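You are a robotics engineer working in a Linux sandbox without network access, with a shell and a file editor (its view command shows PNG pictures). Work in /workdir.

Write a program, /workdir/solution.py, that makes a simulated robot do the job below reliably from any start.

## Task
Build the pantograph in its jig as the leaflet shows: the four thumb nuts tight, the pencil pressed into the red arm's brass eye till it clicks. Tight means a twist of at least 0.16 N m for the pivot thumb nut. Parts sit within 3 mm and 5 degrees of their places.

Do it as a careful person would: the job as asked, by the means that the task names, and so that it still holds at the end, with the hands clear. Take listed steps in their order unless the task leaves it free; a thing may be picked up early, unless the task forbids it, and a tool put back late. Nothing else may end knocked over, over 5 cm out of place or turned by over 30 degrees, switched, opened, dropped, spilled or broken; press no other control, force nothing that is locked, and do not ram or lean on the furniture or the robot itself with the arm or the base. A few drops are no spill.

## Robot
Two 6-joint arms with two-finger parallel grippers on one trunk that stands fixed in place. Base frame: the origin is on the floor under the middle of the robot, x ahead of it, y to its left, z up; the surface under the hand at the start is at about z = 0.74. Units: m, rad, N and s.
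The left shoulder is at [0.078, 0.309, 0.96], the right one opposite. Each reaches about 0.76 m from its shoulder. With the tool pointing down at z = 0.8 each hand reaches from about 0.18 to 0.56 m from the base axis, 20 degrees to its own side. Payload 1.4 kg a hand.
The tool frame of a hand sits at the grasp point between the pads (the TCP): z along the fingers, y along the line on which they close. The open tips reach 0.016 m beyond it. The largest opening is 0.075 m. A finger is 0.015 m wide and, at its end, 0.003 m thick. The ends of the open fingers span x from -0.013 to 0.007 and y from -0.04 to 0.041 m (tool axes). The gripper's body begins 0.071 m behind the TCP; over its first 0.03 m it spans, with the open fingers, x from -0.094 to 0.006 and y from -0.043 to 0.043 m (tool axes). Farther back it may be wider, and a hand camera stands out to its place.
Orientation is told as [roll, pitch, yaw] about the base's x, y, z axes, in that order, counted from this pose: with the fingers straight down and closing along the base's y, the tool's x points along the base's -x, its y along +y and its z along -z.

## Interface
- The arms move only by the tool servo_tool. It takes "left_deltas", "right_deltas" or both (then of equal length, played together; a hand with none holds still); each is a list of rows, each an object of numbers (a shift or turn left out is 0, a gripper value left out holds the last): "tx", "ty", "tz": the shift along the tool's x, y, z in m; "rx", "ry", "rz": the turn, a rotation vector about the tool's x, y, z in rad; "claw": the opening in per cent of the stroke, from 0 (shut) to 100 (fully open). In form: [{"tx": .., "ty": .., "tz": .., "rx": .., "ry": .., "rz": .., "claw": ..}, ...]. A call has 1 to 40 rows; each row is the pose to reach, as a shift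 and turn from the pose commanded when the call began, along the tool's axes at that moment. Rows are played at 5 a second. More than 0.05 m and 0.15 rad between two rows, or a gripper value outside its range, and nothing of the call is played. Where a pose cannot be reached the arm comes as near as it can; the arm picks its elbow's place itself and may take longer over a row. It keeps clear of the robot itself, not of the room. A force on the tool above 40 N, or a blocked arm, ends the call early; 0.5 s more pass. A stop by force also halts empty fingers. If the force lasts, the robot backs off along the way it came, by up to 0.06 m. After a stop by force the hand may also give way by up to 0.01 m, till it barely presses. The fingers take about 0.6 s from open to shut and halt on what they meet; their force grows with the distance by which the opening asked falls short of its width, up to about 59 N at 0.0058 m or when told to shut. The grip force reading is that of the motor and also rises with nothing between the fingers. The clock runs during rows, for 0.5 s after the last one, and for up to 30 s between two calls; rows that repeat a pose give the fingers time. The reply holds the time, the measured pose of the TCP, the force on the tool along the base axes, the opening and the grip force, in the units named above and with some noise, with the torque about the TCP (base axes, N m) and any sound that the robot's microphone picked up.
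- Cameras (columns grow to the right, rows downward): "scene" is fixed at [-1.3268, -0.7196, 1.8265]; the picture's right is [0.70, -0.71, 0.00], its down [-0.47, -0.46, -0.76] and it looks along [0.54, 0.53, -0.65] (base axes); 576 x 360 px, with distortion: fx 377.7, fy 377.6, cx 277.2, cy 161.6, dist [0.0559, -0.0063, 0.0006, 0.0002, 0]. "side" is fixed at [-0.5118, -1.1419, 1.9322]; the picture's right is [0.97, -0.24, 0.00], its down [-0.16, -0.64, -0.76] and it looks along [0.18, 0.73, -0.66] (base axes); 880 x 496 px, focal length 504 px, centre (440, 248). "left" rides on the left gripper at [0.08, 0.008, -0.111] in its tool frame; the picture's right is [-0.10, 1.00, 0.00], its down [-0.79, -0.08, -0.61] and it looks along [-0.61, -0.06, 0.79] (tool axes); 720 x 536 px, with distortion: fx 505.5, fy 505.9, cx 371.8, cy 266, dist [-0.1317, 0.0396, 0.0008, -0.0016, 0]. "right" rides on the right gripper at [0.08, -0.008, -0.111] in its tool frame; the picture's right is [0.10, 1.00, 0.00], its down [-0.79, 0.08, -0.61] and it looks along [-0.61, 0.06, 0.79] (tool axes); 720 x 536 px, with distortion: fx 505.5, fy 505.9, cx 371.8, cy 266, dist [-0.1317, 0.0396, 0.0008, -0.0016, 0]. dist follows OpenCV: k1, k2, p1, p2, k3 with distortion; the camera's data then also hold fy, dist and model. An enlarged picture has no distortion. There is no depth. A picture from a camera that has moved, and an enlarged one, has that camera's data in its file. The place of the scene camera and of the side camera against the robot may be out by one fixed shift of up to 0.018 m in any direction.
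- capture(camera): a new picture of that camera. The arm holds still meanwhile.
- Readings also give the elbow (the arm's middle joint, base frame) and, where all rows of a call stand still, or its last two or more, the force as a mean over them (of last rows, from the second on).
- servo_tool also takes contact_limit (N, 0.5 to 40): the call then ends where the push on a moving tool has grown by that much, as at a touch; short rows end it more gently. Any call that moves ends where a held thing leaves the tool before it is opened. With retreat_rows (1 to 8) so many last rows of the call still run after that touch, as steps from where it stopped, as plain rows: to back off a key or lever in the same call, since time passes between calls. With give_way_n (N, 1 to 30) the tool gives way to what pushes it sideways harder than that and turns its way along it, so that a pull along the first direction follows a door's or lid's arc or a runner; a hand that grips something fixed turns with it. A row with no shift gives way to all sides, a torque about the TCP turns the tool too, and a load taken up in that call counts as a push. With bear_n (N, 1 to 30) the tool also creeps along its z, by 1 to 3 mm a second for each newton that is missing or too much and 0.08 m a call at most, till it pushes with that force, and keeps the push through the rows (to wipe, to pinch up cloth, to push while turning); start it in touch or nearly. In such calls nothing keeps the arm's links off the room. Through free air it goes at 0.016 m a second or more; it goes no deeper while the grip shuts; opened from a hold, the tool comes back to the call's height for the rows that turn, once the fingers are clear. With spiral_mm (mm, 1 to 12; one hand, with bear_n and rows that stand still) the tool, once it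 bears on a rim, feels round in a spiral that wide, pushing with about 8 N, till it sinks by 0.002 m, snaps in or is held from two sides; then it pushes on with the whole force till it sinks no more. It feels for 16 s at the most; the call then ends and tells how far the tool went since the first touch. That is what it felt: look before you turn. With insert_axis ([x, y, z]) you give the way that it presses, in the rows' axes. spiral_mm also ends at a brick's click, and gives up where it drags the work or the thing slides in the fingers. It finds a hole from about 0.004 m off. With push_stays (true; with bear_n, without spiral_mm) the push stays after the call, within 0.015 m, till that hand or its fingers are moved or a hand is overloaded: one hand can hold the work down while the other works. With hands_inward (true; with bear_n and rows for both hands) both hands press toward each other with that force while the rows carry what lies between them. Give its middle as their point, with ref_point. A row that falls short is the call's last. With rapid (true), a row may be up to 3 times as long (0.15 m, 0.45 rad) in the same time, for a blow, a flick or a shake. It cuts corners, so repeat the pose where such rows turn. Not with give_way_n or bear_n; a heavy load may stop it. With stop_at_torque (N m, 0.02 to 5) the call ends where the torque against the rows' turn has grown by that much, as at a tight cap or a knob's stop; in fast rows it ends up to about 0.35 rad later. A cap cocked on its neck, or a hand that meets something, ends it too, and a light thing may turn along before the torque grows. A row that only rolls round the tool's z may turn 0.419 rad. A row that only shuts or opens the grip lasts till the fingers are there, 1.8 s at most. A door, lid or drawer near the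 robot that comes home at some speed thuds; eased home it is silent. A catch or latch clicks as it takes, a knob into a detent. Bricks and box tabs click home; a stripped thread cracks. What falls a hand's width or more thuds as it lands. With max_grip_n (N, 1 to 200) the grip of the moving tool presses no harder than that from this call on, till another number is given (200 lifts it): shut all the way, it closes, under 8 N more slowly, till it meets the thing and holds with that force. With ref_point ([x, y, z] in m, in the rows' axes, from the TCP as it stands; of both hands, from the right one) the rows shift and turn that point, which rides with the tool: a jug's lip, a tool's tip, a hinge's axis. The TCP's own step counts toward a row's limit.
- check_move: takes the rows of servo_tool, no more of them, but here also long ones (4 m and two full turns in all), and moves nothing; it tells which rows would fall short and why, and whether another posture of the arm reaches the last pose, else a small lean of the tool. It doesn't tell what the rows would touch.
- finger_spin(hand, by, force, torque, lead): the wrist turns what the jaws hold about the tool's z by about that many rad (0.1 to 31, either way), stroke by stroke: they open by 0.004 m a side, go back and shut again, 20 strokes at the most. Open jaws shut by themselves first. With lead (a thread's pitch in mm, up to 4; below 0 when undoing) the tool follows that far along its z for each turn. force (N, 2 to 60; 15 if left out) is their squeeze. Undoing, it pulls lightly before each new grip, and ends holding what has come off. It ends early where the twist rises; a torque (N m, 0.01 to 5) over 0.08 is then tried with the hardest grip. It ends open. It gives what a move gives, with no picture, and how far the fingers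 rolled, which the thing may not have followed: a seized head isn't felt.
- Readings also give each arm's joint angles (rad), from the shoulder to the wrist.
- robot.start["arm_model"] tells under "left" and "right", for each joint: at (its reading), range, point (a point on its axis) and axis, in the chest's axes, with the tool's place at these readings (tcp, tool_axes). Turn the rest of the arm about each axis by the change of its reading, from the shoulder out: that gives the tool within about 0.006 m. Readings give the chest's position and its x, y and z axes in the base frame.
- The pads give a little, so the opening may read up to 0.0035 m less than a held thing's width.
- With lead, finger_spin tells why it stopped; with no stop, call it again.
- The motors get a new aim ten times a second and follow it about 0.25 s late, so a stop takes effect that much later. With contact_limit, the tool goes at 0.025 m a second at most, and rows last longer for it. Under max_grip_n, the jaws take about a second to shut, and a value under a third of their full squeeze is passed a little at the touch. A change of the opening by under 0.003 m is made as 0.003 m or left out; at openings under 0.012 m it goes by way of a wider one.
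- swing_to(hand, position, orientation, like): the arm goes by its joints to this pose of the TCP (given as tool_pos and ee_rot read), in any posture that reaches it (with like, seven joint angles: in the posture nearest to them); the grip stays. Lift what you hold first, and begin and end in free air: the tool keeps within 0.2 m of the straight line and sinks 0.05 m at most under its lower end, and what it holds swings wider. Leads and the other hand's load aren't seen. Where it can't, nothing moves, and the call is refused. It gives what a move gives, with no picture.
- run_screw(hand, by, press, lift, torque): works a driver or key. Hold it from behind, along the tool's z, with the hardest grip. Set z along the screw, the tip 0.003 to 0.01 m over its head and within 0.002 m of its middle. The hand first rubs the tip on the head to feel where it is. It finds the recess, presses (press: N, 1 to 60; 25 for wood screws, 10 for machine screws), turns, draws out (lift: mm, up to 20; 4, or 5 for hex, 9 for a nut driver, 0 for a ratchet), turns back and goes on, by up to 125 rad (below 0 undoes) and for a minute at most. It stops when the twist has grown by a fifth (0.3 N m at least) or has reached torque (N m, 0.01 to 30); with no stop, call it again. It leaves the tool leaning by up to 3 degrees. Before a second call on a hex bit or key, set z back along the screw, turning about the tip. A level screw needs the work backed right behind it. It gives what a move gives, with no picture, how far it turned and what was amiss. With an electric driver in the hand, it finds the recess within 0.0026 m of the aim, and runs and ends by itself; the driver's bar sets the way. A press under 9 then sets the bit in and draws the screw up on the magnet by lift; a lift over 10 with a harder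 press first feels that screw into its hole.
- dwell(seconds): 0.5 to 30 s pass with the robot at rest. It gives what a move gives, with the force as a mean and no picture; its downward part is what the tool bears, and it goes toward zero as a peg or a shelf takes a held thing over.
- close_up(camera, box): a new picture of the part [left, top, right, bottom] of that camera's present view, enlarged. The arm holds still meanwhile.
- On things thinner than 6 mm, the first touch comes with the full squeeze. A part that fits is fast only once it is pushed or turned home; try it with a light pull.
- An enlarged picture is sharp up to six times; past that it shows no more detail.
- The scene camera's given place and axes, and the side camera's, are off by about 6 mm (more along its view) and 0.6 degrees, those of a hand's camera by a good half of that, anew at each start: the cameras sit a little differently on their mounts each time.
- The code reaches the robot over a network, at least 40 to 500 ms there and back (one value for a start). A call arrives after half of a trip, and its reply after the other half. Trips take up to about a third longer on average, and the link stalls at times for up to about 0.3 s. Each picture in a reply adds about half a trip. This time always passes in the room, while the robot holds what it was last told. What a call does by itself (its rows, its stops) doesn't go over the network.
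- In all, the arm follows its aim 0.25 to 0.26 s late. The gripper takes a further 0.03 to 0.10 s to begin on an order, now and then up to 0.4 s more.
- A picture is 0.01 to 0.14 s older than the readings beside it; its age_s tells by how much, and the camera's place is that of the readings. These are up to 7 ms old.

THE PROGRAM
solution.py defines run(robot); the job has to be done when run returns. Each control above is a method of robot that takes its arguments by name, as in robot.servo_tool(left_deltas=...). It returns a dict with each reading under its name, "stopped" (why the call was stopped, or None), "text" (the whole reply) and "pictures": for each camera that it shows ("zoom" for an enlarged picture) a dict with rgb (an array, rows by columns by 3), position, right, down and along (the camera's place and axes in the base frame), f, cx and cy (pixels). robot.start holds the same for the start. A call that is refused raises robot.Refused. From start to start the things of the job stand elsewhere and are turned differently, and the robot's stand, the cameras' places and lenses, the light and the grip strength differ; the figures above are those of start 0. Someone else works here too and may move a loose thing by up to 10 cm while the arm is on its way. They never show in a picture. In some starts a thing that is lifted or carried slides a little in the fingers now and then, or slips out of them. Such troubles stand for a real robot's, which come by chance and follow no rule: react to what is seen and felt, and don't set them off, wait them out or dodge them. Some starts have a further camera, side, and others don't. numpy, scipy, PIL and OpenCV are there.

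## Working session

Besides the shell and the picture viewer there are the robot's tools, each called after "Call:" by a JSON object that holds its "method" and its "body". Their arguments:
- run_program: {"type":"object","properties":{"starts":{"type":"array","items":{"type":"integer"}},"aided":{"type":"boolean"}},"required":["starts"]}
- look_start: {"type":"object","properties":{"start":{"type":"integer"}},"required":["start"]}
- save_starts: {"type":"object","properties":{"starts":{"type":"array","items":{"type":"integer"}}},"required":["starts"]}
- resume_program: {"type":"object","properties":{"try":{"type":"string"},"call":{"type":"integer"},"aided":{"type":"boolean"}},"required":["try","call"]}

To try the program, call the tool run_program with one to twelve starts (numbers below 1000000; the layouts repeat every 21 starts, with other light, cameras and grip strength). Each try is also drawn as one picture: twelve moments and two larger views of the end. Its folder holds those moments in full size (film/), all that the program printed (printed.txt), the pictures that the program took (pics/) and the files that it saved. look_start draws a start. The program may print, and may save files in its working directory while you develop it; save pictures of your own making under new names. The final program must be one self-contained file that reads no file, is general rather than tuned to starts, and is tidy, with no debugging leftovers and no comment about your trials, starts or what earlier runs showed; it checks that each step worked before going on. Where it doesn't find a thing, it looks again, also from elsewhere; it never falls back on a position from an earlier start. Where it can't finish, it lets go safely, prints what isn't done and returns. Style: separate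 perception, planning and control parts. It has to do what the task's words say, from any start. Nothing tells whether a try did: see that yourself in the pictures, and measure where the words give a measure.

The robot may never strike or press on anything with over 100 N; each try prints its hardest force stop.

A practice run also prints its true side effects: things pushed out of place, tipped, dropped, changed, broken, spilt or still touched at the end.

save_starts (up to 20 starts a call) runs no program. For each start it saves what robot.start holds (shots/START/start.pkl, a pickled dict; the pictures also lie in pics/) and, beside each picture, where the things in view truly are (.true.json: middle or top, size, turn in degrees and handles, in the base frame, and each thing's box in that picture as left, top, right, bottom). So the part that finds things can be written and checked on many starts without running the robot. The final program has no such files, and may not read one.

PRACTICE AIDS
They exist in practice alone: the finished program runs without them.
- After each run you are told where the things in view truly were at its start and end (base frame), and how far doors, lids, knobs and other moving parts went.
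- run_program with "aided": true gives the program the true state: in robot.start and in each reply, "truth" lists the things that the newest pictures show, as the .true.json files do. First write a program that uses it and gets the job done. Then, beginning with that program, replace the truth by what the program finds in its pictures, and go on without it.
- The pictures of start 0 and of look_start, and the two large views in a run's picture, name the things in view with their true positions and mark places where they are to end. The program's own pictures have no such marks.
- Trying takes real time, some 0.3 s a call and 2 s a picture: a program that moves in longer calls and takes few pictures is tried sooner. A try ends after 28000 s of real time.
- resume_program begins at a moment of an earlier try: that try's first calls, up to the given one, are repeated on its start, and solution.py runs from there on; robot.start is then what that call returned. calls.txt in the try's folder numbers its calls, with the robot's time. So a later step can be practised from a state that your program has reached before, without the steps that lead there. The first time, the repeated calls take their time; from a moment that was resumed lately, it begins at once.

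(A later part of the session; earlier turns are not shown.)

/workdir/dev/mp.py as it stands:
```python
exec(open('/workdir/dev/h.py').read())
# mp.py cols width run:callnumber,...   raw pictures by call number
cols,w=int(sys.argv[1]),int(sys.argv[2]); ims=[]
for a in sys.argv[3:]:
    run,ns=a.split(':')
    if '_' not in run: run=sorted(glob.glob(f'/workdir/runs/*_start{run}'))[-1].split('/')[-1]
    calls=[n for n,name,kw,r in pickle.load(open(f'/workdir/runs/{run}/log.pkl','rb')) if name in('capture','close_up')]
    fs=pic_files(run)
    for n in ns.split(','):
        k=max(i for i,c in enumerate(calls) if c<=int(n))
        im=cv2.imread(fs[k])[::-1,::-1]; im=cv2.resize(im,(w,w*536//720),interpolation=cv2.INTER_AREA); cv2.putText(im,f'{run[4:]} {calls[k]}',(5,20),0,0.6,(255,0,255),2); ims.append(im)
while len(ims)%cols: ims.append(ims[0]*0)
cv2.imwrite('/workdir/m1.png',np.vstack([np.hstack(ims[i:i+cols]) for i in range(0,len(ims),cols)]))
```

```bash
cd /workdir; cat src/70_arm.py src/25_robot.py
```

```text
# ----------------------------------------------------------------------------
# Control: one arm. Its joints are springs with friction, so each is aimed past its goal.
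# ----------------------------------------------------------------------------

STIFFNESS = np.array([80, 75, 80, 10, 10, 10.0])
LAG = np.array([6.5, 8, 9, 12, 12.5, 12]) / 1000
LAG_BY_LOAD = np.array([0, 1.7, 1.2, 4, 4, 0]) / 1000
SAG_BY_LOAD = np.array([0, -0.3, -0.5, 2, 0, 0]) / 1000
SCATTER = np.array([1.8, 3.5, 5, 3, 2.2, 2.2]) / 1000
STRAIGHTEST = 0.54
NEARLY_STRAIGHT = 0.68
SHOULDER_JOINT = np.eye(6)[1]
HOME = np.array([-0.6, 0.0, 1.55, 1.35, np.pi / 2, 0])
SUBSETS = np.array(list(itertools.product((False, True), repeat=6)))


class Trouble(Exception):
    """A step did not go as planned."""


class Stop(Trouble):
    """The robot ended a move early."""


def servo_row(step, opening):
    row = dict(zip(("tx", "ty", "tz", "rx", "ry", "rz"), map(float, to_twist(step))))
    return row if opening is None else dict(row, claw=float(np.clip(100 * opening / STROKE, 0, 100)))


def fewest_joints(J, miss):
    """A step of the joints against a miss. Each joint that moves adds its scatter, so few are used."""
    options = []
    for subset in SUBSETS[1:]:
        step, used = np.zeros(6), J[:, subset]
        step[subset] = np.linalg.solve(used.T @ used + np.eye(subset.sum()) / 0.05 ** 2, used.T @ miss)
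        options.append((norm(miss - J @ step) ** 2 + norm(used * SCATTER[subset]) ** 2 + 0.01 * subset.sum(), step))
    return min(options, key=lambda option: option[0])[1]


class Arm:
    def __init__(self, robot, name):
        start = robot.start
        self.robot, self.name = robot, name
        first, second = start["arm_model"][name]["point"][:2]
        self.chain = Chain(-1 if name == "left" else 1, np.add(start["chest position"], [*first[:2], second[2]]))
        self.q, self.slack, self.clicked = np.delete(start[name + "_joint angles"], 2), np.zeros(6), False
        self.read(start)
        self.aim = self.q.copy()
        mount = inv(self.chain.tool(self.q)) @ reported_pose(start["pictures"][name])
        self.calibration = Calibration(self.chain, mount)
        self.held = self.hold = self.grasp = self.last_picture = None
        self.home, self.parked, self.in_step, self.troubles = HOME, False, True, []

    @property
    def pose(self):
        return self.calibration.tool(self.q, self.slack)

    @property
    def load(self):
        """The pose of the held thing."""
        return self.pose @ self.hold

    @property
    def empty(self):
        return self.opening < 0.002

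    def spans(self, width):
        """Whether the shut fingers have something of this width between them."""
        return abs(self.opening + 0.001 - width) < 0.003

    def read(self, reply, route=()):
        """Takes in a reply's readings. route is the way that the joints were meant to come."""
        q = np.delete(reply[self.name + "_joint angles"], 2)
        T = self.chain.tool(q)
        R = Rotation.from_euler("xyz", reply[self.name + "_ee_rot"]).as_matrix() @ DOWN
        miss = np.r_[reply[self.name + "_tool_pos"] - T[:3, 3], rotvec(R @ T[:3, :3].T)]
        weight = np.r_[5, 5, 5, 1, 1, 1]
        J = self.chain.jacobian(q) * weight[:, None]
        self.arrive(q + np.linalg.solve(J.T @ J + np.eye(6), J.T @ (miss * weight)), route)
        self.opening = reply[self.name + "_opening"]
        self.push = reply[self.name + "_contact_force"][2]
        self.clicked |= any(word in str(reply.get("heard")) for word in ("click", "snap"))

    def arrive(self, q, route=()):
        slack = np.clip(self.slack - (q - self.q) / PLAY, -1, 1)
        for point in route:
            slack = np.where(abs(q - point) > 0.012, np.sign(point - q), slack)
        self.q, self.slack = q, slack

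    def picture(self, box=None):
        if box is None:
            data = self.robot.capture(camera=self.name)["pictures"][self.name]
        else:
            data = self.robot.close_up(camera=self.name, box=[int(side) for side in box])["pictures"]["zoom"]
        self.arrive(self.chain.joints(reported_pose(data) @ inv(self.calibration.mount)))
        self.last_picture = data
        return data

    def play(self, aims, opening=None, route=(), **options):
        """Plays joint aims as rows, with one opening or one for each aim.

        Further rows are put in where a step is too long, or too quick for an elbow that is nearly straight.
        """
        steps, last, pace = [], self.aim, 2 if options.get("rapid") else 1
        for aim, width in zip(np.clip(aims, *HARD_RANGE.T), np.broadcast_to(opening, len(aims))):
            speeds = [self.chain.jacobian(q) @ (aim - last) for q in (last, (last + aim) / 2, aim)]
            count = int(max(max(norm(v[:3]) / 0.046, norm(v[3:]) / 0.14) for v in speeds) / pace) + 1
            if min(aim[2], last[2]) < NEARLY_STRAIGHT:
                count = max(count, int(abs(aim - last)[2] / 0.015) + 1)
            steps += [(q, width) for q in np.linspace(last, aim, count + 1)[1:]]
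            last = aim
        while steps:
            batch, steps, origin = steps[:40], steps[40:], inv(self.chain.tool(self.aim))
            rows = [servo_row(origin @ self.chain.tool(aim), width) for aim, width in batch]
            reply = self.robot.servo_tool(**{self.name + "_deltas": rows}, **options)
            self.aim = batch[-1][0]
            self.read(reply, route)
            if reply["stopped"] or "out of reach" in reply["text"]:
                self.synchronise()
                raise Stop(f"the {self.name} arm was stopped: {reply['stopped'] or 'out of reach'}")

    def synchronise(self):
        """Rows count from the commanded pose, which stops and shortfalls change: this sets it outright."""
        self.aim = np.clip(self.q + self.lead(self.q, 0), *HARD_RANGE.T)
        T = self.chain.tool(self.aim)
        orientation = Rotation.from_matrix(T[:3, :3] @ DOWN).as_euler("xyz")
        self.in_step = False
        with contextlib.suppress(self.robot.Refused):
            self.read(self.robot.swing_to(hand=self.name, position=T[:3, 3].tolist(), orientation=orientation.tolist(),
                                          like=np.insert(self.aim, 2, 0).tolist()))
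            self.in_step = True

    def lead(self, q, direction):
        """How far past its goal each joint has to be aimed; direction runs from -1 to 1."""
        load = self.chain.weight(q)
        lead = SAG_BY_LOAD * load + direction * (LAG + LAG_BY_LOAD * abs(load))
        if self.held and self.held.kind == "anchor block":
            lead += self.chain.jacobian(q, apply(self.hold, self.held.shape.middle))[2] * ANCHOR_WEIGHT / STIFFNESS
        return lead

    def run(self, route, opening=None, forces=None, point=(0, 0, 0), fingers_first=False, **options):
        """Takes the joints along a route. forces, one for each step, are to act at a point of the tool.

        Where the fingers open first, the arm stops pushing before they do.
        """
        trail, aims, pause = self.q, [], []
        for k, q in enumerate(route):
            trail = q - np.clip(q - trail, -0.004, 0.004)
            direction = (q - trail) / 0.004
            aims.append(q + self.lead(q, direction) + self.calibration.x[Calibration.SLACK] * direction)
            if forces is not None:
                aims[-1] = aims[-1] + self.chain.jacobian(q, point)[:3].T @ forces[k] / STIFFNESS
        aims += aims[-1:]
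        if fingers_first:
            pause = [self.q + self.lead(self.q, 0)] * (2 if opening > self.opening else 0)
            aims = (pause[:1] or [self.aim]) + aims
        self.play(pause + aims, [None] * len(pause) + [opening] * len(aims), route[:-1], **options)

    def lowering(self, drop, point):
        """A route on which the shoulder alone lowers a point of the tool."""
        turn = -drop / self.chain.jacobian(self.q, point)[2, 1]
        return [self.q + SHOULDER_JOINT * turn * k for k in ((0.3, 0.65, 1, 1) if drop else (0,))]

    def work(self, stages, point, drop=0.0):
        """Lowers the held thing by drop, then takes it through stages.

        A stage is the thing's pose (None to stay), the force at its point by then, and a number of rows.
        """
        point = apply(self.hold, point)
        route = self.lowering(drop, point)
        forces = [0 * Z] * len(route)
        start = self.calibration.tool(route[-1], self.slack) @ self.hold
        for T, force, count in stages:
            shares = np.linspace(0, 1, count + 1)[1:]
            route += [route[-1] if T is None else self.motors(between(start, T, k) @ inv(self.hold)) for k in shares]
            forces += [forces[-1] + (force - forces[-1]) * k for k in shares]
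            start = start if T is None else T
        self.run(route, forces=forces, point=point)

    def reachable(self, T):
        """T, drawn in toward the shoulder where the arm would come too near to being straight."""
        inward = unit((self.chain.shoulder - T[:3, 3]) * (1, 1, 0))
        nearer = (shifted(T, inward * distance) for distance in np.arange(0, 0.1, 0.001))
        return next((other for other in nearer if self.calibration.motors(other)[2] > STRAIGHTEST), T)

    def motors(self, T):
        return self.calibration.motors(self.reachable(T))

    def line(self, T, step=0.02):
        """The joints' route for a straight move of the tool."""
        start, miss = self.pose, self.miss(T)
        count = int(max(norm(miss[:3]), 0.3 * norm(miss[3:])) / step) + 1
        return [self.motors(between(start, T, k)) for k in np.linspace(0, 1, count + 1)[1:]]

    def move(self, T, step=0.02, **options):
        self.run(self.line(T, step), **options)

    def rise(self, height, step=0.012, start=None, **options):
        self.move(shifted(self.pose if start is None else start, Z * height), step, **options)

    def miss(self, T, point=(0, 0, 0)):
        """The shift of a point of the tool and the turn that are left to reach T, in the base's axes."""
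        now = self.pose
        return np.r_[apply(T, point) - apply(now, point), rotvec(T[:3, :3] @ now[:3, :3].T)]

    def settle(self, T, within, point=(0, 0, 0), landing=False, tries=8):
        """Nudges the joints till the tool is within the given shifts and turns of T.

        When landing, it is enough that the shoulder alone can bring it there.
        """
        T = self.reachable(T)
        for attempt in range(tries + 1):
            miss, J = self.miss(T, point), self.chain.jacobian(self.q, point)
            if landing:
                arc = J[:, 1] / J[2, 1]
                miss, J = miss - arc * miss[2], J - np.outer(arc, J[2])
            miss, J = miss / within, J / within[:, None]
            if norm(miss) < 1 + 0.1 * attempt or attempt == tries:
                return norm(miss)
            step = fewest_joints(J, miss)
            direction = np.sign(step) * (abs(step) > 0.0005)
            step += self.calibration.x[Calibration.SLACK] * (self.slack + direction) * abs(direction)
            aim = self.q + step + self.lead(self.q, direction)
            self.play([aim + direction * np.clip((self.aim + 0.7 * step - aim) * direction, 0, 0.015)])

    def poise(self, T, point, within, height=0.005):
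        """Brings the tool over T so that the shoulder alone can lower it there. Tells how far."""
        q = self.motors(T)
        self.move(self.calibration.tool(q + SHOULDER_JOINT * height / self.chain.jacobian(q, point)[2, 1], 0), 0.008)
        self.settle(T, within, point, landing=True)
        return -self.miss(T, point)[2]

    def poise_load(self, T, point, within, height=0.005):
        return self.poise(T @ inv(self.hold), apply(self.hold, point), within, height)

    def grip(self, opening, force=200):
        self.run([], opening, fingers_first=True, max_grip_n=force)
# ----------------------------------------------------------------------------
# The robot: its gripper's shape and its arms' kinematics
# ----------------------------------------------------------------------------

STROKE = 0.075
FINGER_PIECES = [np.array(points) / 1000 for points in (
    [(7.3, 0, 12.8), (7.3, 2.2, 12.8), (-7, 0, 15), (-7, 3, 15), (7.5, 0, -16), (7.5, 7, -16),
     (-31, 0, -16), (-31, 6, -16)],
    [(7.5, 0, -16), (7.5, 7, -16), (-31, 0, -16), (-31, 6, -16), (8, 0, -71), (8, 24, -71), (8, 24, -55),
     (-66, 0, -50), (-66, 8, -50), (-94, 0, -66), (-94, 12, -66)])]
FINGER_FRONT = np.array([(7.25, 1.57, 12.8), (7.3, 6.8, -16.4), (7.5, 7.2, -16.4), (7.55, 23.3, -54.9)]) / 1000
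FINGER_SOLIDS = {side: [Solid(piece * (1, side, 1)) for piece in FINGER_PIECES] for side in (-1, 1)}
PALM = Solid(box_corners((-0.096, -0.048, -0.105), (0.010, 0.048, -0.068)))
RAIL = Solid(box_corners((-0.02, -0.075, -0.09), (0.011, 0.075, -0.066)))
WRIST = Solid(box_corners((-0.085, -0.04, -0.21), (-0.005, 0.04, -0.105)))
CAMERA_BODY = Solid(box_corners((-0.016, -0.02, -0.022), (0.008, 0.02, 0.003))).at(pose((0.08, 0, -0.111), ry(-0.657)))
HAND_OUTLINE = np.vstack([skin(PALM, 0.03), skin(RAIL, 0.03), skin(WRIST, 0.04), skin(CAMERA_BODY, 0.03),
                          box_corners((0, -0.045, -0.03), (0, 0.045, 0.015))])

HARD_RANGE = np.array([[-2.58, 3.01], [-1.53, 2.05], [0.45, 3.05], [-1.53, 1.53], [0.04, 3.1], [-2.05, 2.05]])
JOINT_RANGE = HARD_RANGE + np.outer([0.03, 0.05, 0.11, 0.04, 0.04, 0.04], [1, -1])
LINKS = np.array([(0.02, 0, 0), (0, 0, 0.264), (-0.06, 0, 0.245), (0, 0, 0.074), (0, 0, 0), (0.044, 0, 0.1663)])
LINK_MASSES = ((1, 1.4, (0, 0, 0.13)), (2, 1.0, (-0.05, 0, 0.12)), (3, 0.45, (0, 0, 0.05)),
               (4, 0.4, (0, 0, 0)), (5, 0.8, (0, 0, 0.07)))


def fingers(opening):
    return [solid.at(pose(Y * side * opening / 2)) for side in (-1, 1) for solid in FINGER_SOLIDS[side]]


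def finger_edges(opening):
    """The fingers' outer front edges and their ends, in the tool's frame."""
    parts = []
    for side in (-1, 1):
        tip, knee, bend, root = (FINGER_FRONT + Y * opening / 2) * (1, side, 1)
        parts += [line_edges(tip, knee, -side * Y, 14, DARK, 0.08), line_edges(bend, root, -side * Y, 14, DARK, 0.12),
                  line_edges(tip, tip - side * Y * 0.002, -Z, 3, DARK, 0.3)]
    return join(parts)


def tool_turn(yaw, lean):
    """Fingers down, then leaning ahead by lean with the camera behind and low, then turned by yaw."""
    return rz(yaw) @ ry(-lean) @ DOWN


class Chain:
    """An arm's six joints, as the motors' readings have them."""

    def __init__(self, side, shoulder):
        self.side, self.shoulder = side, np.array(shoulder, float)
        self.axes = np.array([Z * side, Y, Y, Y, X * side, Z * side])

    def frames(self, q):
        s, T, frames = self.side, pose(self.shoulder), []
        turns = rz(s * q[0]), ry(q[1]), ry(q[2]), ry(q[3]), rx(s * (q[4] - np.pi / 2)), rz(s * q[5])
        for R, link in zip(turns, LINKS):
            frames.append(pose(T[:3, 3], T[:3, :3] @ R))
            T = pose(apply(frames[-1], link), frames[-1][:3, :3])
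        return np.array(frames + [T])

    def tool(self, q):
        return self.frames(q)[6]

    def jacobian(self, q, point=(0, 0, 0)):
        """How a point of the tool shifts and turns with each joint, in the base's axes."""
        frames = self.frames(q)
        axes = np.einsum("jab,jb->ja", frames[:6, :3, :3], self.axes)
        return np.vstack([np.cross(axes, apply(frames[6], point) - frames[:6, :3, 3]).T, axes.T])

    def weight(self, q):
        """The torque of the arm's own weight on each joint."""
        frames = self.frames(q)
        axes = np.einsum("jab,jb->ja", frames[:6, :3, :3], self.axes)
        torque = np.zeros(6)
        for link, mass, centre in LINK_MASSES:
            arm = apply(frames[link], centre) - frames[:6, :3, 3]
            torque += 9.81 * mass * (arm[:, 0] * axes[:, 1] - arm[:, 1] * axes[:, 0]) * (np.arange(6) <= link)
        return torque

    def body_room(self, q):
        """How far the hand is from the plate and the foot on which the arm stands."""
        x, y, z = (apply(self.tool(q), HAND_OUTLINE) - self.shoulder).T
        plate = np.maximum.reduce([x - 0.12, -self.side * y - 0.148, abs(z + 0.1265) - 0.0075])
        return min(plate.min(), np.maximum(np.hypot(x, y) - 0.05, z - 0.051).min())

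    def joints(self, T):
        """Joint angles for tool poses. A pose out of reach gives a straight elbow."""
        R = T[..., :3, :3]
        wrist = T[..., :3, 3] - R @ LINKS[5] - self.shoulder
        azimuth = np.arctan2(wrist[..., 1], wrist[..., 0])
        c, s = np.cos(azimuth)[..., None], np.sin(azimuth)[..., None]
        out, across, up = c * R[..., 0, :] + s * R[..., 1, :], c * R[..., 1, :] - s * R[..., 0, :], R[..., 2, :]
        pitch = np.arctan2(out[..., 2], up[..., 2]) % (2 * np.pi)
        c, s = np.cos(pitch)[..., None], np.sin(pitch)[..., None]
        first, last = c * out - s * up, s * out + c * up
        roll, spin = np.arctan2(-across[..., 2], last[..., 2]), np.arctan2(-first[..., 1], first[..., 0])
        r = np.hypot(wrist[..., 0], wrist[..., 1]) - LINKS[0, 0] - LINKS[3, 2] * np.sin(pitch)
        z = wrist[..., 2] - LINKS[3, 2] * np.cos(pitch)
        upper, lower = LINKS[1, 2], norm(LINKS[2])
        bend = np.arccos(np.clip((r * r + z * z - upper ** 2 - lower ** 2) / (2 * upper * lower), -1, 1))
        shoulder = np.arctan2(r, z) - np.arctan2(lower * np.sin(bend), upper + lower * np.cos(bend))
        elbow = bend + np.arctan2(-LINKS[2, 0], LINKS[2, 2])
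        return np.stack([self.side * azimuth, shoulder, elbow, pitch - shoulder - elbow,
                         self.side * roll + np.pi / 2, self.side * spin], -1)


def joint_room(q):
    """How far the joints are from their nearest limit."""
    return np.minimum(q - JOINT_RANGE[:, 0], JOINT_RANGE[:, 1] - q).min(-1)
```

```bash
cd /workdir; cat runs/058_start94/printed.txt | cut -c1-200 | sed -n 96,135p; ls runs/058_start94/cases | tr '\n' ' ' | cut -c1-1500; cat src/30_vision.py | sed -n 1,100p
```

```text
[335 610s]   hold 0.94 75 [1.6 0.2 3.2] [-0.1  0.6 -0.5] 0.0167
[343 618s]   work [161.1 -45.4  38. ] tilt 0.6 [-3.2, -2.0, 2.1] 
[347 623s]   hold 0.93 75 [1.1 0.2 3.8] [ 0.1  1.6 -0.3] 0.0167
[352 628s]   work [162.1 -43.8  38.4] tilt 0.7 [-2.5, -1.0, 2.5] 
[356 633s]   hold 0.88 75 [0.6 0.3 4.3] [ 0.2  2.7 -0.2] 0.0167
[362 639s]   work [160.  -46.2  38.4] tilt 1.0 [0.1, 0.0, 1.3] 
[364 643s]   work [159.4 -44.6  19. ] tilt 0.4 [-1.9, -1.4, 3.3] 
[367 646s]   seated pencil arm 0.96 58 [-0.7  0.6  0.2]
[ck 367 call 367 t=646]
[367 646s] STEP upper link
[371 655s]   nofix
[371 655s]  pick link arm 0.7 left final 4.0 0.018  [468 344 772] L0 y16 -> [419  54 796] L0 y42 
[374 658s]   measure link arm 0.88 110 [ 0.6  0.3 -1.5] [496.5 352.5 754.4] yaw -164 tilt 0.2
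upper link: the left arm was stopped: stopped in row 6 (left hand): the held thing left the tool; the commanded pose is now the measured one
[382 668s] REGROUP [('left', 'link arm', 0.0)]
[383 670s] seek [491.  217.3 740. ]
[ck 389 call 389 t=678]
[389 678s] STEP upper link
[389 678s] seek [495.9 352.2 758.8]
[395 687s] seek [440.3  72.8 780. ]
[401 696s] survey
[419 729s]   nofix
[427 744s]   nofix
[449 784s]   nofix
upper link: no link arm is found
[461 809s] REGROUP [('left', None, 0.075)]
[ck 461 call 461 t=809]
[461 809s] STEP upper link
[461 809s] seek [495.9 352.2 758.8]
[467 818s] seek [440.3  72.8 780. ]
[473 827s] survey
[477 836s]   nofix
[517 914s]   nofix
upper link: no link arm is found
[533 943s] REGROUP [('left', None, 0.0748)]
[ck 533 call 533 t=943]
[533 943s] STEP upper link
[533 943s] seek [495.9 352.2 758.8]
[539 952s] seek [440.3  72.8 780. ]
[545 961s] survey
0019_search.z 0021_search.z 0023_search.z 0025_search.z 0027_search.z 0031_search.z 0033_search.z 0035_search.z 0039_search.z 0041_search.z 0044_measure.z 0052_held.z 0055_held.z 0061_seated.z 0063_search.z 0067_measure.z 0076_held.z 0079_held.z 0087_held.z 0096_seated.z 0099_search.z 0102_measure.z 0119_search.z 0122_measure.z 0131_held.z 0134_held.z 0141_seated.z 0145_search.z 0150_measure.z 0161_held.z 0164_held.z 0171_seated.z 0174_search.z 0177_measure.z 0195_search.z 0198_measure.z 0207_held.z 0214_search.z 0218_measure.z 0229_held.z 0232_held.z 0238_seated.z 0242_search.z 0245_measure.z 0253_held.z 0255_held.z 0263_seated.z 0265_search.z 0268_measure.z 0277_held.z 0279_held.z 0293_seated.z 0295_search.z 0298_measure.z 0306_held.z 0313_search.z 0315_search.z 0318_measure.z 0326_held.z 0328_held.z 0335_held.z 0347_held.z 0356_held.z 0367_seated.z 0371_search.z 0374_measure.z 0385_search.z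 0387_search.z 0389_search.z 0391_search.z 0393_search.z 0395_search.z 0397_search.z 0399_search.z 0401_search.z 0405_search.z 0407_search.z 0409_search.z 0411_search.z 0413_search.z 0417_search.z 0419_search.z 0421_search.z 0425_search.z 0427_search.z 0429_search.z 0431_search.z 0433_search.z 0437_search.z 0439_search.z 0441_search.z 0445_search.z 0447_search.z 0449_search.z 0451_search.z 0453_search.z 0457_search.z 0459_search.z 0461_search.z 0463_search.z 0465_search.z 0467_search.z 0469_search.z 0471_search.z 0473_search.z 0477_search.z 0479_search.z 0481_search.z 0483_search.z 0485_
# ----------------------------------------------------------------------------
# Perception: pictures, and the fitting of edge models to them
# ----------------------------------------------------------------------------

class Fit(namedtuple("Fit", "pose information support count")):
    @property
    def merit(self):
        return self.support * self.count ** 0.5


def reported_pose(data):
    u, _, vt = np.linalg.svd(np.stack([data["right"], data["down"], data["along"]], 1))
    return pose(data["position"], u @ vt)


class Picture:
    """One picture, with its lens, its camera's pose and what hides parts of it."""

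    def __init__(self, data, camera):
        self.rgb, self.pose = np.asarray(data["rgb"]), camera
        self.height, self.width = self.rgb.shape[:2]
        self.f = np.array([data["f"], data.get("fy", data["f"])])
        self.centre = np.array([data["cx"], data["cy"]]) - 0.5
        self.dist = np.array(data.get("dist", np.zeros(5)), float)
        self.smooth = cv2.GaussianBlur(self.rgb.astype(np.float32), (0, 0), 0.8)
        self.hidden = np.zeros((self.height, self.width), np.uint8)
        self.blockers = []

    @property
    def eye(self):
        return self.pose[:3, 3]

    def project(self, points):
        p = (np.asarray(points, float) - self.eye) @ self.pose[:3, :3]
        xy = p[..., :2] / np.maximum(p[..., 2:], 1e-3)
        x, y = xy[..., 0], xy[..., 1]
        r2 = np.minimum(x * x + y * y, 1.5)
        k1, k2, p1, p2, k3 = self.dist
        gain = 1 + r2 * (k1 + r2 * (k2 + r2 * k3))
        near = r2 < 1.5
        bent = np.stack([x * gain + near * (2 * p1 * x * y + p2 * (r2 + 2 * x * x)),
                         y * gain + near * (2 * p2 * x * y + p1 * (r2 + 2 * y * y))], -1)
        return self.centre + self.f * bent

    def rays(self, pixels):
        K = np.array([[self.f[0], 0, self.centre[0]], [0, self.f[1], self.centre[1]], [0, 0, 1]])
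        xy = cv2.undistortPointsIter(np.array(pixels, float).reshape(-1, 1, 2), K, self.dist,
                                     None, None, (3, 30, 1e-8)).reshape(-1, 2)
        return unit(np.c_[xy, np.ones(len(xy))]) @ self.pose[:3, :3].T

    def on_level(self, pixels, z):
        rays = self.rays(pixels)
        return self.eye + rays * ((z - self.eye[2]) / np.minimum(rays[:, 2], -1e-3))[:, None]

    def nearest(self, pixel, point, firmness):
        """What a pixel shows nearest to a point, where a change of height counts firmness times as much."""
        ray = self.rays(pixel)[0]
        weighted = ray * (1, 1, firmness ** 2)
        return self.eye + ray * ((point - self.eye) @ weighted) / (ray @ weighted)

    def scale(self, point):
        """Pixels per metre at a point."""
        return self.f[0] / max((point - self.eye) @ self.pose[:3, 2], 0.02)

    def shows(self, pixels, border=2):
        at = np.round(np.clip(pixels, -9, 9999)).astype(int)
        u, v = at[..., 0], at[..., 1]
        inside = (u >= border) & (v >= border) & (u < self.width - border) & (v < self.height - border)
        return inside & (self.hidden[np.clip(v, 0, self.height - 1), np.clip(u, 0, self.width - 1)] == 0)

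    def sees(self, points):
        seen = self.shows(self.project(points))
        for solid in self.blockers:
            seen &= ~solid.hides(points, self.eye, -0.0003)
        return seen

    def sample(self, image, pixels):
        at = np.asarray(pixels, np.float32).reshape(len(pixels), -1, 2)
        found = cv2.remap(image, at[..., 0], at[..., 1], cv2.INTER_LINEAR, borderMode=cv2.BORDER_REPLICATE)
        return found.reshape(np.shape(pixels)[:-1] + image.shape[2:])

    def colours(self, pixels):
        return self.sample(self.smooth, pixels)

    def paint(self, mask, points, grow=0):
        """Fills the convex outline of some points in a mask."""
        ahead = (points - self.eye) @ self.pose[:3, 2] > 0.005
        if ahead.sum() >= 3:
            outline = cv2.convexHull(np.clip(self.project(points[ahead]), -4000, 4000).astype(np.float32))
            outline = np.round(outline * 4).astype(np.int32)
            cv2.fillConvexPoly(mask, outline, 1, shift=2)
            if grow >= 1:
                cv2.polylines(mask, [outline], True, 1, int(2 * grow), shift=2)
        return mask

    def without(self, solids=(), grow=3, blockers=()):
        """A copy in which the outlines of some solids are hidden, and all that lies behind the blockers."""
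        other = copy.copy(self)
        other.hidden, other.blockers = self.hidden.copy(), self.blockers + list(blockers)
        for solid in solids:
```

```bash
cd /workdir; python dev/mp.py 3 600 058_start94:371,385,387,389,391,393
```

```text
(no output)
```

View /workdir/m1.png

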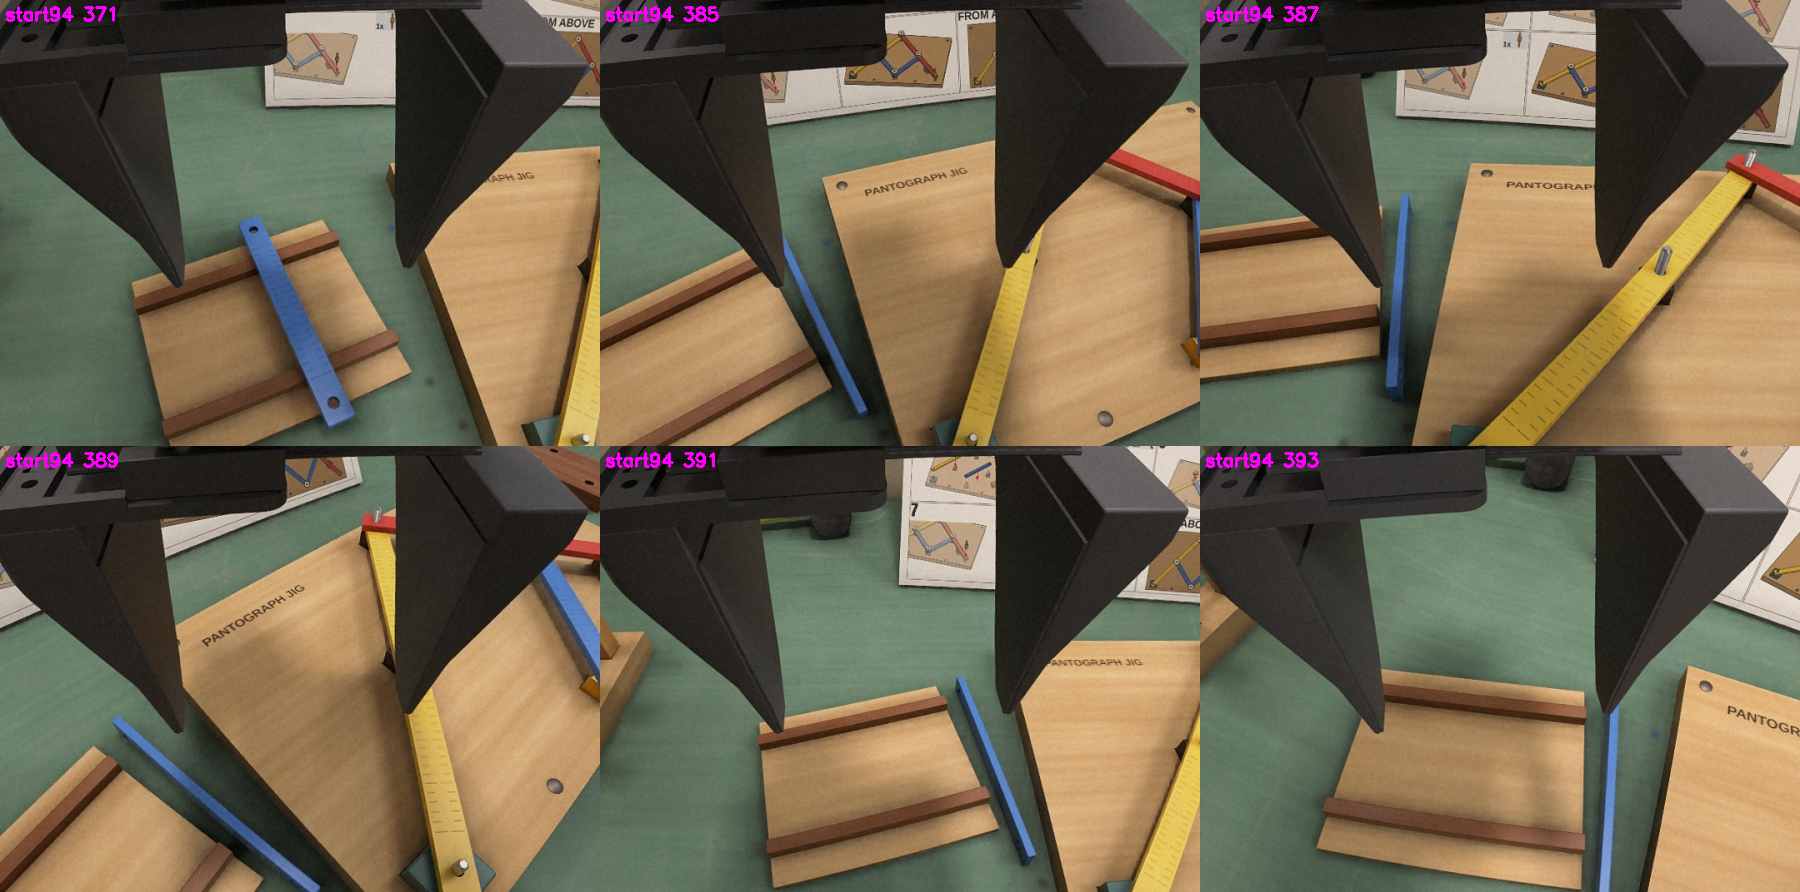

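```bash
cd /workdir; ls runs/058_start94; grep -a -E "^(upper link|lower link|yellow arm|red arm): " runs/0[3-5]*_start*/printed.txt | cut -c1-170 | awk -F: '{print $1":"$2":"$3":"$4}' | uniq -c | sed 's/runs\///; s/printed.txt//' ; ls -d runs/0[3-5]*_start* | wc -l
```

```text
calls.txt
cases
ck_141.pkl
ck_171.pkl
ck_238.pkl
ck_263.pkl
ck_293.pkl
ck_367.pkl
ck_389.pkl
ck_39.pkl
ck_461.pkl
ck_533.pkl
ck_605.pkl
ck_61.pkl
ck_751.pkl
ck_96.pkl
film
film.png
log.pkl
o
pics
printed.txt
solution.py
      1 043_start11/:yellow arm: the anchor arm does not sit in its place:
      1 043_start9/:yellow arm: the anchor arm does not sit in its place:
      1 047_start33/:upper link: the link arm does not go over its studs:
      1 047_start34/:yellow arm: the left arm was stopped: stopped in row 7 (left hand)
      1 047_start34/:lower link: the link arm does not go over its studs:
      1 047_start34/:lower link: the link arm does not sit in its place:
      1 047_start34/:lower link: the link arm is not where it was:
      1 047_start34/:lower link: the link arm does not sit in its place:
      1 050_start73/:yellow arm: no anchor arm is found:
      1 050_start74/:yellow arm: no anchor arm is found:
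      1 050_start80/:lower link: the link arm does not go over its studs:
      1 051_start85/:red arm: the left arm was stopped: stopped in row 5 (left hand)
      1 051_start85/:upper link: the left arm was stopped: stopped in row 5 (left hand)
      1 051_start90/:upper link: the left arm was stopped: stopped in row 6 (left hand)
      1 058_start100/:upper link: the link arm does not go over its studs:
      1 058_start113/:upper link: the link arm does not go over its studs:
      1 058_start94/:upper link: the left arm was stopped: stopped in row 6 (left hand)
      5 058_start94/:upper link: no link arm is found:
      1 058_start99/:yellow arm: the left arm was stopped: stopped in row 11 (left hand)
      1 058_start99/:yellow arm: no anchor arm is found:
      1 058_start99/:yellow arm: the anchor arm is not where it was:
97
```

```bash
cd /workdir; cat src/15_shapes.py; sed -n 100,181p src/30_vision.py; cat src/85_skills.py
```

```text
# ----------------------------------------------------------------------------
# Shapes, and the edges that they show to an eye
# ----------------------------------------------------------------------------

Edges = namedtuple("Edges", "point tangent inward colour")
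ANY, DARK = (0, 0, 0), (-1, -1, -1)


def join(parts):
    return Edges(*(np.concatenate(column) for column in zip(*parts)))


def some(edges, keep):
    return Edges(*(column[keep] for column in edges))


def moved(edges, T):
    R = T[:3, :3]
    return Edges(apply(T, edges.point), edges.tangent @ R.T, edges.inward @ R.T, edges.colour)


def line_edges(a, b, inward, count, colour=ANY, trim=0.1):
    """Samples of a straight edge. colour is how the inside differs from the outside, if known."""
    a, b = np.array(a, float), np.array(b, float)
    along = np.linspace(trim, 1 - trim, count)[:, None]
    return Edges(a + (b - a) * along, *(np.tile(unit(v), (count, 1)) for v in (b - a, inward, colour)))


def outline_edges(corners, count, colour=ANY, trim=0.15):
    corners = np.array(corners, float)
    middle = corners.mean(0)
    return join([line_edges(a, b, middle - (a + b) / 2, count, colour, trim)
                 for a, b in zip(corners, np.roll(corners, -1, 0))])


def ring_edges(centre, radius, count, colour=ANY):
    a = (np.arange(count) + 0.5) / count * 2 * np.pi
    out = np.c_[np.cos(a), np.sin(a), 0 * a]
    return Edges(centre + radius * out, np.cross(Z, out), -out, np.tile(unit(colour), (count, 1)))


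def square(centre, side):
    return centre + side / 2 * np.array([[-1, -1, 0], [1, -1, 0], [1, 1, 0], [-1, 1, 0]])


NO_EDGES = line_edges(X, Y, Z, 0)


class Block:
    """A box about the z axis, with rounded edges."""

    def __init__(self, stuff, length, width, bottom, top, colour=ANY, rounding=0.0, creases=False):
        self.stuff = stuff
        self.centre = Z * (bottom + top) / 2
        self.half = np.array([length, width, top - bottom]) / 2
        self.colour, self.rounding, self.creases = colour, rounding, creases
        self.solid = Solid(box_corners(self.centre - self.half, self.centre + self.half))

    def edges(self, eye):
        core, parts = self.half - self.rounding, [NO_EDGES]
        for k, a, b in itertools.product(range(3), (-1, 1), (-1, 1)):
            i, j = (k + 1) % 3, (k + 2) % 3
            axis, first, second = np.eye(3)[k], a * np.eye(3)[i], b * np.eye(3)[j]
            middle = self.centre + (first + second) * core
            facing = [(eye - middle) @ side > self.rounding for side in (first, second)]
            if facing[0] != facing[1]:
                out, colour = unit(np.cross(axis, eye - middle)), self.colour
                out *= np.sign(out @ (first + second))
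            elif facing[0] and self.creases:
                out, colour = unit(first + second), ANY
            else:
                continue
            middle = middle + out * self.rounding
            inward = -out if facing[0] != facing[1] else first - second
            count = int(np.clip(core[k] / 0.001, 3, 30))
            parts.append(line_edges(middle - axis * core[k], middle + axis * core[k], inward, count, colour,
                                    min(0.25, 0.0008 / core[k])))
        return join(parts)


class Round:
    """A cylinder or cone about the z axis. ends tells which of its two rims show as edges."""

    def __init__(self, stuff, bottom, top, lower, upper=None, colour=ANY, ends=(True, True), creases=False):
        self.stuff = stuff
        self.rims = ((bottom, lower), (top, lower if upper is None else upper))
        self.colour, self.ends, self.creases = colour, ends, creases
        self.solid = Solid(np.vstack([ring_edges(Z * z, max(r, 1e-4), 12).point for z, r in self.rims]))

    def edges(self, eye):
        (bottom, lower), (top, upper) = self.rims
        slope = (upper - lower) / (top - bottom)
        limit = (lower + slope * (eye[2] - bottom)) / max(norm(eye[:2]), 1e-6)
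        parts = [NO_EDGES]
        if abs(limit) < 1:
            for side in (-1, 1):
                out = level(heading(eye) + side * np.arccos(limit))
                parts.append(line_edges(Z * bottom + out * lower, Z * top + out * upper, -out,
                                        int(np.clip((top - bottom) / 0.0018, 1, 20)), self.colour, 0.15))
        for (z, radius), sign, shown in zip(self.rims, (-1, 1), self.ends):
            if shown:
                ring = ring_edges(Z * z, radius, int(np.clip(radius / 0.0004, 8, 36)), self.colour)
                wall = -ring.inward @ level(heading(eye)) > limit
                if (eye[2] - z) * sign > 0:
                    parts.append(some(ring, ~wall | self.creases))
                else:
                    parts.append(some(ring._replace(inward=ring.inward * 0.1 - sign * Z), wall))
        return join(parts)


class Mark:
    """A round hole or rim that shows from above or, with a side of -1, from below."""
    solid = None

    def __init__(self, centre, radius, side=1):
        self.centre, self.side = np.array(centre, float), side
        self.ring = ring_edges(self.centre, radius, int(np.clip(radius / 0.0003, 14, 36)))

    def edges(self, eye):
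        return self.ring if self.side * unit(eye - self.centre)[2] > 0.2 else NO_EDGES


def skin(solid, spacing):
    """Points all over a body's surface."""
    points = []
    for triangle in solid.corners[ConvexHull(solid.corners).simplices]:
        count = int(np.linalg.norm(triangle - np.roll(triangle, 1, 0), axis=1).max() / spacing * 1.5) + 1
        points += [np.array([i, j, count - i - j]) @ triangle / count
                   for i in range(count + 1) for j in range(count + 1 - i)]
    points = np.vstack([solid.corners, points])
    first = np.unique(np.round(points / spacing), axis=0, return_index=True)[1]
    return points[np.union1d(first, np.arange(len(solid.corners)))]


class Shape:
    """Pieces that make up a thing. Its true edges may lie off theirs by the roughness."""

    def __init__(self, *pieces, roughness=0.0002):
        self.pieces, self.roughness = pieces, roughness
        self.solids = [piece.solid for piece in pieces if piece.solid]
        self.corners = np.vstack([solid.corners for solid in self.solids])
        self.skin = np.vstack([skin(solid, 0.006) for solid in self.solids])
        self.middle = (self.corners.min(0) + self.corners.max(0)) / 2

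    def fine_skin(self):
        return np.vstack([skin(solid, 0.002) for solid in self.solids])

    def edges(self, eye):
        parts = []
        for piece in self.pieces:
            edges = piece.edges(eye)
            for solid in self.solids:
                if solid is not piece.solid:
                    edges = some(edges, ~solid.hides(edges.point, eye, -0.0002))
            parts.append(edges)
        return join(parts)

    def at(self, T):
        return [solid.at(T) for solid in self.solids]
        for solid in solids:
            other.paint(other.hidden, solid.corners, grow)
        return other


def seek_edges(picture, edges, T, reach):
    """Looks across each model edge for the picture's edge, up to reach pixels away."""
    edges = some(edges, picture.sees(apply(T, edges.point)))
    placed = moved(edges, T)
    at = picture.project(placed.point)
    along = unit(picture.project(placed.point + placed.tangent * 1e-4) - at)
    normal = np.c_[-along[:, 1], along[:, 0]]
    inward = picture.project(placed.point + placed.inward * 1e-4) - at
    normal *= np.where((normal * inward).sum(1) < 0, -1, 1)[:, None]
    keep = picture.shows(at + 2 * normal) & picture.shows(at - 2 * normal)
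    if not keep.any():
        return np.zeros((0, 3)), np.zeros((0, 2)), np.zeros((0, 2)), np.zeros(0)
    at, normal, along, colour = at[keep], normal[keep], along[keep], edges.colour[keep]
    steps = np.arange(-reach - 2, reach + 2.01, 0.5)
    track = at[:, None] + normal[:, None] * steps[:, None]
    values = sum(picture.colours(track + k * along[:, None]) for k in (-1, 0, 1)) / 3
    slope = np.gradient(values, 0.5, axis=1) / np.sqrt(values.mean(2, keepdims=True) + 10)
    strength = np.where(colour.any(1)[:, None], np.einsum("nsc,nc->ns", slope, colour), np.linalg.norm(slope, axis=2))
    strength *= picture.shows(track, 0)
    peak = np.zeros(strength.shape, bool)
    peak[:, 2:-2] = (strength[:, 2:-2] >= strength[:, 1:-3]) & (strength[:, 2:-2] > strength[:, 3:-1])
    merit = np.sqrt(np.maximum(strength, 0)) * peak * np.exp(-0.6 * (steps / reach) ** 2)
    best, rows = merit.argmax(1), np.arange(len(at))
    top = strength[rows, best] * peak[rows, best]
    mass = np.maximum(strength - 0.6 * top[:, None], 0) * (abs(steps - steps[best, None]) <= 1.5)
    offset = (mass * steps).sum(1) / (mass.sum(1) + 1e-9)
    return edges.point[keep], at + normal * offset[:, None], normal, np.clip((top - 0.15) / 0.35, 0, 1)


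def balanced_share(met, normals):
    """The share of edge points that are met. Those of a rare direction count more, as they alone fix a slide."""
    rarity = (normals @ np.linalg.inv(normals.T @ normals + 5 * np.eye(2)) * normals).sum(1)
    return float(np.average(met, weights=rarity))


def fit_edges(views, T, covariance, reaches, prior=None, noise=0.5, swell=0.0001):
    """Fits one pose to views: pairs of a picture and a model that maps the eye to its visible edges.

    All edges may seem to lie too far in or out together, by about swell.
    """
    prior = T if prior is None else prior
    stiffness = np.linalg.inv(covariance)
    for reach in reaches:
        found = [seek_edges(picture, model(apply(inv(T), picture.eye)), T, reach) for picture, model in views]
        count = sum(len(f[0]) for f in found)
        if count < 6:
            return Fit(prior, np.zeros((6, 6)), 0.0, count)
        for tolerance in (0.6, 0.35, 0.25):
            rows, misses, weights, swellings = [], [], [], []
            for (picture, _), (points, pixels, normal, weight) in zip(views, found):
                at = picture.project(apply(T, points) + np.vstack([0 * X, T[:3, :3].T * 1e-5])[:, None])
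                slope = ((at[1:] - at[0]) * normal).sum(2).T / 1e-5
                rows.append(np.c_[slope, np.cross(points, slope)])
                misses.append(((pixels - at[0]) * normal).sum(1))
                weights.append(weight)
                swellings.append(np.linalg.norm(slope, axis=1) * swell)
            J, miss, weight, swelling = map(np.concatenate, (rows, misses, weights, swellings))
            limit = max(reach * tolerance, 0.5)
            trust = weight / (1 + (miss / limit) ** 2) ** 2 / max(noise, reach / 4) ** 2
            shared = trust * swelling
            weighted = J.T * trust - np.outer(J.T @ shared, shared) / (1 + shared @ swelling)
            information = weighted @ J
            step = np.linalg.solve(information + stiffness, weighted @ miss - stiffness @ to_twist(inv(prior) @ T))
            T = T @ from_twist(step)
    met = (weight > 0.3) & (abs(miss - J @ step) < max(1.0, reach / 2.2))
    return Fit(T, information, balanced_share(met, np.vstack([normal for _, _, normal, _ in found])), count)


def best_fit(fits):
    return max(fits, key=lambda fit: fit.merit)


def narrowing(first, last=2):
    """Search reaches from first down to last pixels."""
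    last = float(np.clip(last, 2, 20))
    first = float(np.clip(first, last, 50))
    return [int(round(r)) for r in np.geomspace(first, last, 2 + int(np.log(first / last) / 0.45))]
# ----------------------------------------------------------------------------
# Control: fitting the parts
# ----------------------------------------------------------------------------

ASIDE = np.array([(0, 0), (0, 0), (1.8, 0), (-1.8, 0), (0, 1.5), (0, -1.5), (3.5, 0), (-3.5, 0),
                  (1.8, 1.7), (-1.8, -1.7), (1.8, -1.7), (-1.8, 1.7), (5, 0), (-5, 0)]) / 1000
THREAD_LENGTH = 0.006
THREAD_PITCH = 0.001
MOST_TURNS = 10
TURNING_GRIP = 40
TIGHT = 0.22
HARDEST_PUSH = 31


def ahead_of(arm):
    """The level direction in which a hand's camera looks."""
    return unit((arm.pose @ arm.calibration.mount)[:3, 2] * (1, 1, 0))


def aside(arm):
    """Shifts to try round an aim; widest along the camera's line of sight, where it measures worst."""
    return ASIDE @ [ahead_of(arm), np.cross(Z, ahead_of(arm))]


class Fitter(Worker):
    def plug(self, arm, seat):
        """Dips one corner of a square peg into its socket, pushes it into the socket's corner, and rights it."""
        block, terrain = arm.held.shape.pieces[0], Terrain(self.scene, arm.held)
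        inward = np.sign(apply(inv(seat), arm.chain.shoulder)[:2])
        for corner in 2 * ((1, 1), (-1, -1), (1, -1), (-1, 1)):
            low = block.centre + block.half * (*inward * corner, -1)
            toward = unit(seat[:3, :3] @ (*inward * corner, 0))
            depth = self.scene.jig[2, 3] - apply(seat, low)[2]
            tilted = turned(seat, np.cross(Z, toward) * 0.0012 / block.half[0], apply(seat, low))
            over = shifted(tilted, Z * (depth - 0.002) - toward * 0.004)
            if not (can_hold(arm, terrain, seat) and can_hold(arm, terrain, over)):
                continue
            arm.move(shifted(over, Z * 0.016) @ inv(arm.hold))
            self.check_hold(arm)
            drop = arm.poise_load(over, low, np.array([0.8, 0.8, 1, 30, 30, 10]) / 1000, 0.006)
            stages = [(None, -Z * 3, 2),
                      (shifted(over, toward * 0.004), toward * 4 - Z * 2.5, 4), (None, toward * 4 - Z * 2.5, 2),
                      (shifted(seat, Z * (depth - 0.006)), toward * 2 - Z * 3, 7), (seat, -Z * 5, 3)]
            arm.work(stages, low, drop + 0.001)
            off = apply(inv(seat) @ arm.load, low) - low
            if off[2] + abs(off[:2]).max() < 0.0035:
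                return
            arm.rise(0.022, 0.004)
        raise Trouble(f"the {arm.held.kind} does not go into its socket")

    def line_up(self, arm, entry):
        """Holds the load a little over the pose at which it enters its place, and measures it there."""
        arm.move(shifted(entry, Z * 0.012) @ inv(arm.hold))
        self.check_hold(arm)

    def thread(self, arm, goal, studs):
        """Lowers the holes of an arm over their studs."""
        tips = apply(self.scene.jig, [SEAT[stud] + Z * (SEATED + STUD_TOP) for stud in studs[-2:]])
        entry = shifted(goal, Z * (tips[0, 2] - goal[2, 3]))
        holes = apply(inv(entry), tips)
        for shift in aside(arm):
            self.line_up(arm, entry)
            drop = arm.poise_load(shifted(entry, shift), holes.mean(0), np.array([0.5, 0.5, 1, 15, 15, 6]) / 1000)
            arm.work([], holes.mean(0), drop + 0.003)
            arm.move(shifted(entry, shift - Z * 0.011) @ inv(arm.hold), 0.003)
            if (apply(arm.load, holes) - tips)[:, 2].max() < -0.006:
                arm.work([(goal, 0 * Z, 5), (goal, -Z * 2, 2)], holes.mean(0))
                return
            arm.rise(0.022, 0.004)
        raise Trouble(f"the {arm.held.kind} does not go over its studs")

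    def cap(self, arm, goal):
        """Sets a nut on its stud, and draws it to and fro there till it sinks.

        Seen from steeply above, a held nut seems farther from the camera than it is.
        """
        entry = shifted(goal, Z * (SEATED + STUD_TOP - TOP))
        beyond = ahead_of(arm) * np.interp(-arm.pose[2, 0], (0, 0.17, 0.34, 0.66), (0.001, 0.002, 0.002, 0))
        for shift in aside(arm):
            self.line_up(arm, entry)
            drop = arm.poise_load(shifted(entry, shift + beyond), 0 * Z, np.array([0.5, 0.5, 1, 15, 15, 50]) / 1000)
            arm.work([(None, -Z * 3, 3)], 0 * Z, drop + 0.003)
            landing = arm.load
            for distance in (0.007, -0.007):
                if arm.load[2, 3] > entry[2, 3] - 0.004:
                    arm.work([(None, -Z * 3, 1), (shifted(landing, ahead_of(arm) * distance), -Z * 3, 5)], 0 * Z)
            if self.is_caught(arm):
                return
            arm.rise(0.022, 0.004)
        raise Trouble("the nut does not go over its stud")

    @staticmethod
    def is_caught(arm):
        """Nudges the held nut both ways. One that rests on the stud's tip, or beside it, gives way."""
        start = arm.load
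        for way in np.outer((1, -1), ahead_of(arm)):
            arm.move(shifted(start, way * 0.012 + Z * 0.0015) @ inv(arm.hold), 0.004)
            if (arm.load - start)[:3, 3] @ way > 0.007:
                return False
        arm.work([(start, 0 * Z, 3), (start, -Z * 3, 3)], 0 * Z)
        return True

    def tighten(self, nut, place):
        """Turns a nut down its thread, stroke by stroke, till its twist stops three strokes in a row."""
        middle = apply(place, Z * WHEEL)
        plan = plan_strokes(self.scene, self.arms, nut, middle)
        if plan is None:
            raise Trouble("no hand can turn the nut")
        arm, pad = plan.arm, pad_point(plan.lean, WHEEL_DEPTH)
        yaws = np.linspace(plan.first, plan.last, int((plan.first - plan.last) / 0.2) + 2)

        def tools(rise):
            return [pad_tool(middle + Z * rise, plan.lean, yaw, WHEEL_DEPTH) for yaw in yaws]

        def route(rise):
            return [arm.motors(tool) for tool in tools(rise)]

        self.travel(arm, route(HOVER)[-1], NUT_OPENING)
        for part in np.array_split(route(0.025)[::-1], 2):
            arm.run(part)
            self.look(arm)
        height, way_in, stops = nut.pose[2, 3] - place[2, 3], [], 0
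        for turns in np.arange(0, MOST_TURNS, (plan.first - plan.last) / (2 * np.pi)):
            rise = max(height - turns * THREAD_PITCH, 0.0015)
            way_down = [route(rise + k)[0] for k in (0.004, 0.002, 0)]
            arm.run(way_in + way_down, NUT_OPENING, fingers_first=True, rapid=True)
            self.straddle(arm, tools(rise)[0], pad)
            stroke = route(rise)
            stops = stops + 1 if self.twist(arm, stroke[1:], pad) else 0
            if arm.opening < NUT_WIDTH / 2:
                self.scene.doubt(nut)
            if not arm.spans(NUT_WIDTH):
                raise Trouble(f"the fingers closed to {arm.opening:.4f} m on the nut")
            if stops == 3:
                arm.grip(NUT_OPENING)
                arm.rise(HOVER)
                return arm
            way_in = route(rise + 0.004)[np.linalg.norm(stroke - arm.q, axis=1).argmin():0:-1]
        raise Trouble("the nut does not come tight")

    @staticmethod
    def straddle(arm, tool, pad):
        """Settles the open fingers beside a nut, and comes anew from above if one of them has caught on it."""
        within = GRASP_WITHIN * (1.7, 1.7, 1.5, 2, 2, 4)
        for _ in range(3):
            if arm.miss(tool, pad)[2] > -0.008 and arm.settle(tool, within, pad, tries=4) < 2.5:
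                return
            arm.rise(0.015, 0.005)
            arm.run(arm.lowering(arm.poise(tool, pad, within, 0.015), pad))
        raise Trouble("the fingers do not get round the nut")

    @staticmethod
    def twist(arm, stroke, pad):
        """Grips and turns, pressing lightly. Tells whether the twist of a tight nut ended the stroke."""
        try:
            arm.run(stroke, 0, [-2 * Z] * len(stroke), pad, fingers_first=True, rapid=True,
                    max_grip_n=TURNING_GRIP, stop_at_torque=TIGHT)
        except Stop as stop:
            if "torque" not in str(stop):
                raise
            return True
        return False

    def enter_eye(self, arm, goal):
        """Puts the pencil's tip through the red arm's eye, and lowers it onto its collar."""
        eye = shifted(goal, Z * COLLAR)
        for shift in aside(arm):
            self.line_up(arm, eye)
            drop = arm.poise_load(shifted(eye, 1.5 * shift), 0 * Z, np.array([0.8, 0.8, 1, 20, 20, 80]) / 1000)
            arm.work([(None, -Z, 2)], 0 * Z, drop + 0.006)
            if arm.load[2, 3] < eye[2, 3] - 0.005:
                arm.move(shifted(goal, Z * 0.003) @ inv(arm.hold), 0.004)
                if arm.load[2, 3] < goal[2, 3] + 0.012:
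                    return
            arm.move(shifted(eye, Z * 0.012) @ inv(arm.hold), 0.004)
        raise Trouble("the pencil does not go into the eye")

    def press_home(self, arm, goal):
        """Presses the pencil ever harder till it clicks, and lets go of it. Tells whether it clicked."""
        arm.clicked = False
        for force in range(8, 52, 4):
            arm.work([(goal, -Z * (force - 4), 1), (goal, -Z * force, 3)], 0 * Z)
            if arm.clicked or arm.push > HARDEST_PUSH:
                break
        arm.work([(None, -Z * 2, 1)], 0 * Z)
        self.let_go(arm)
        return arm.clicked
```

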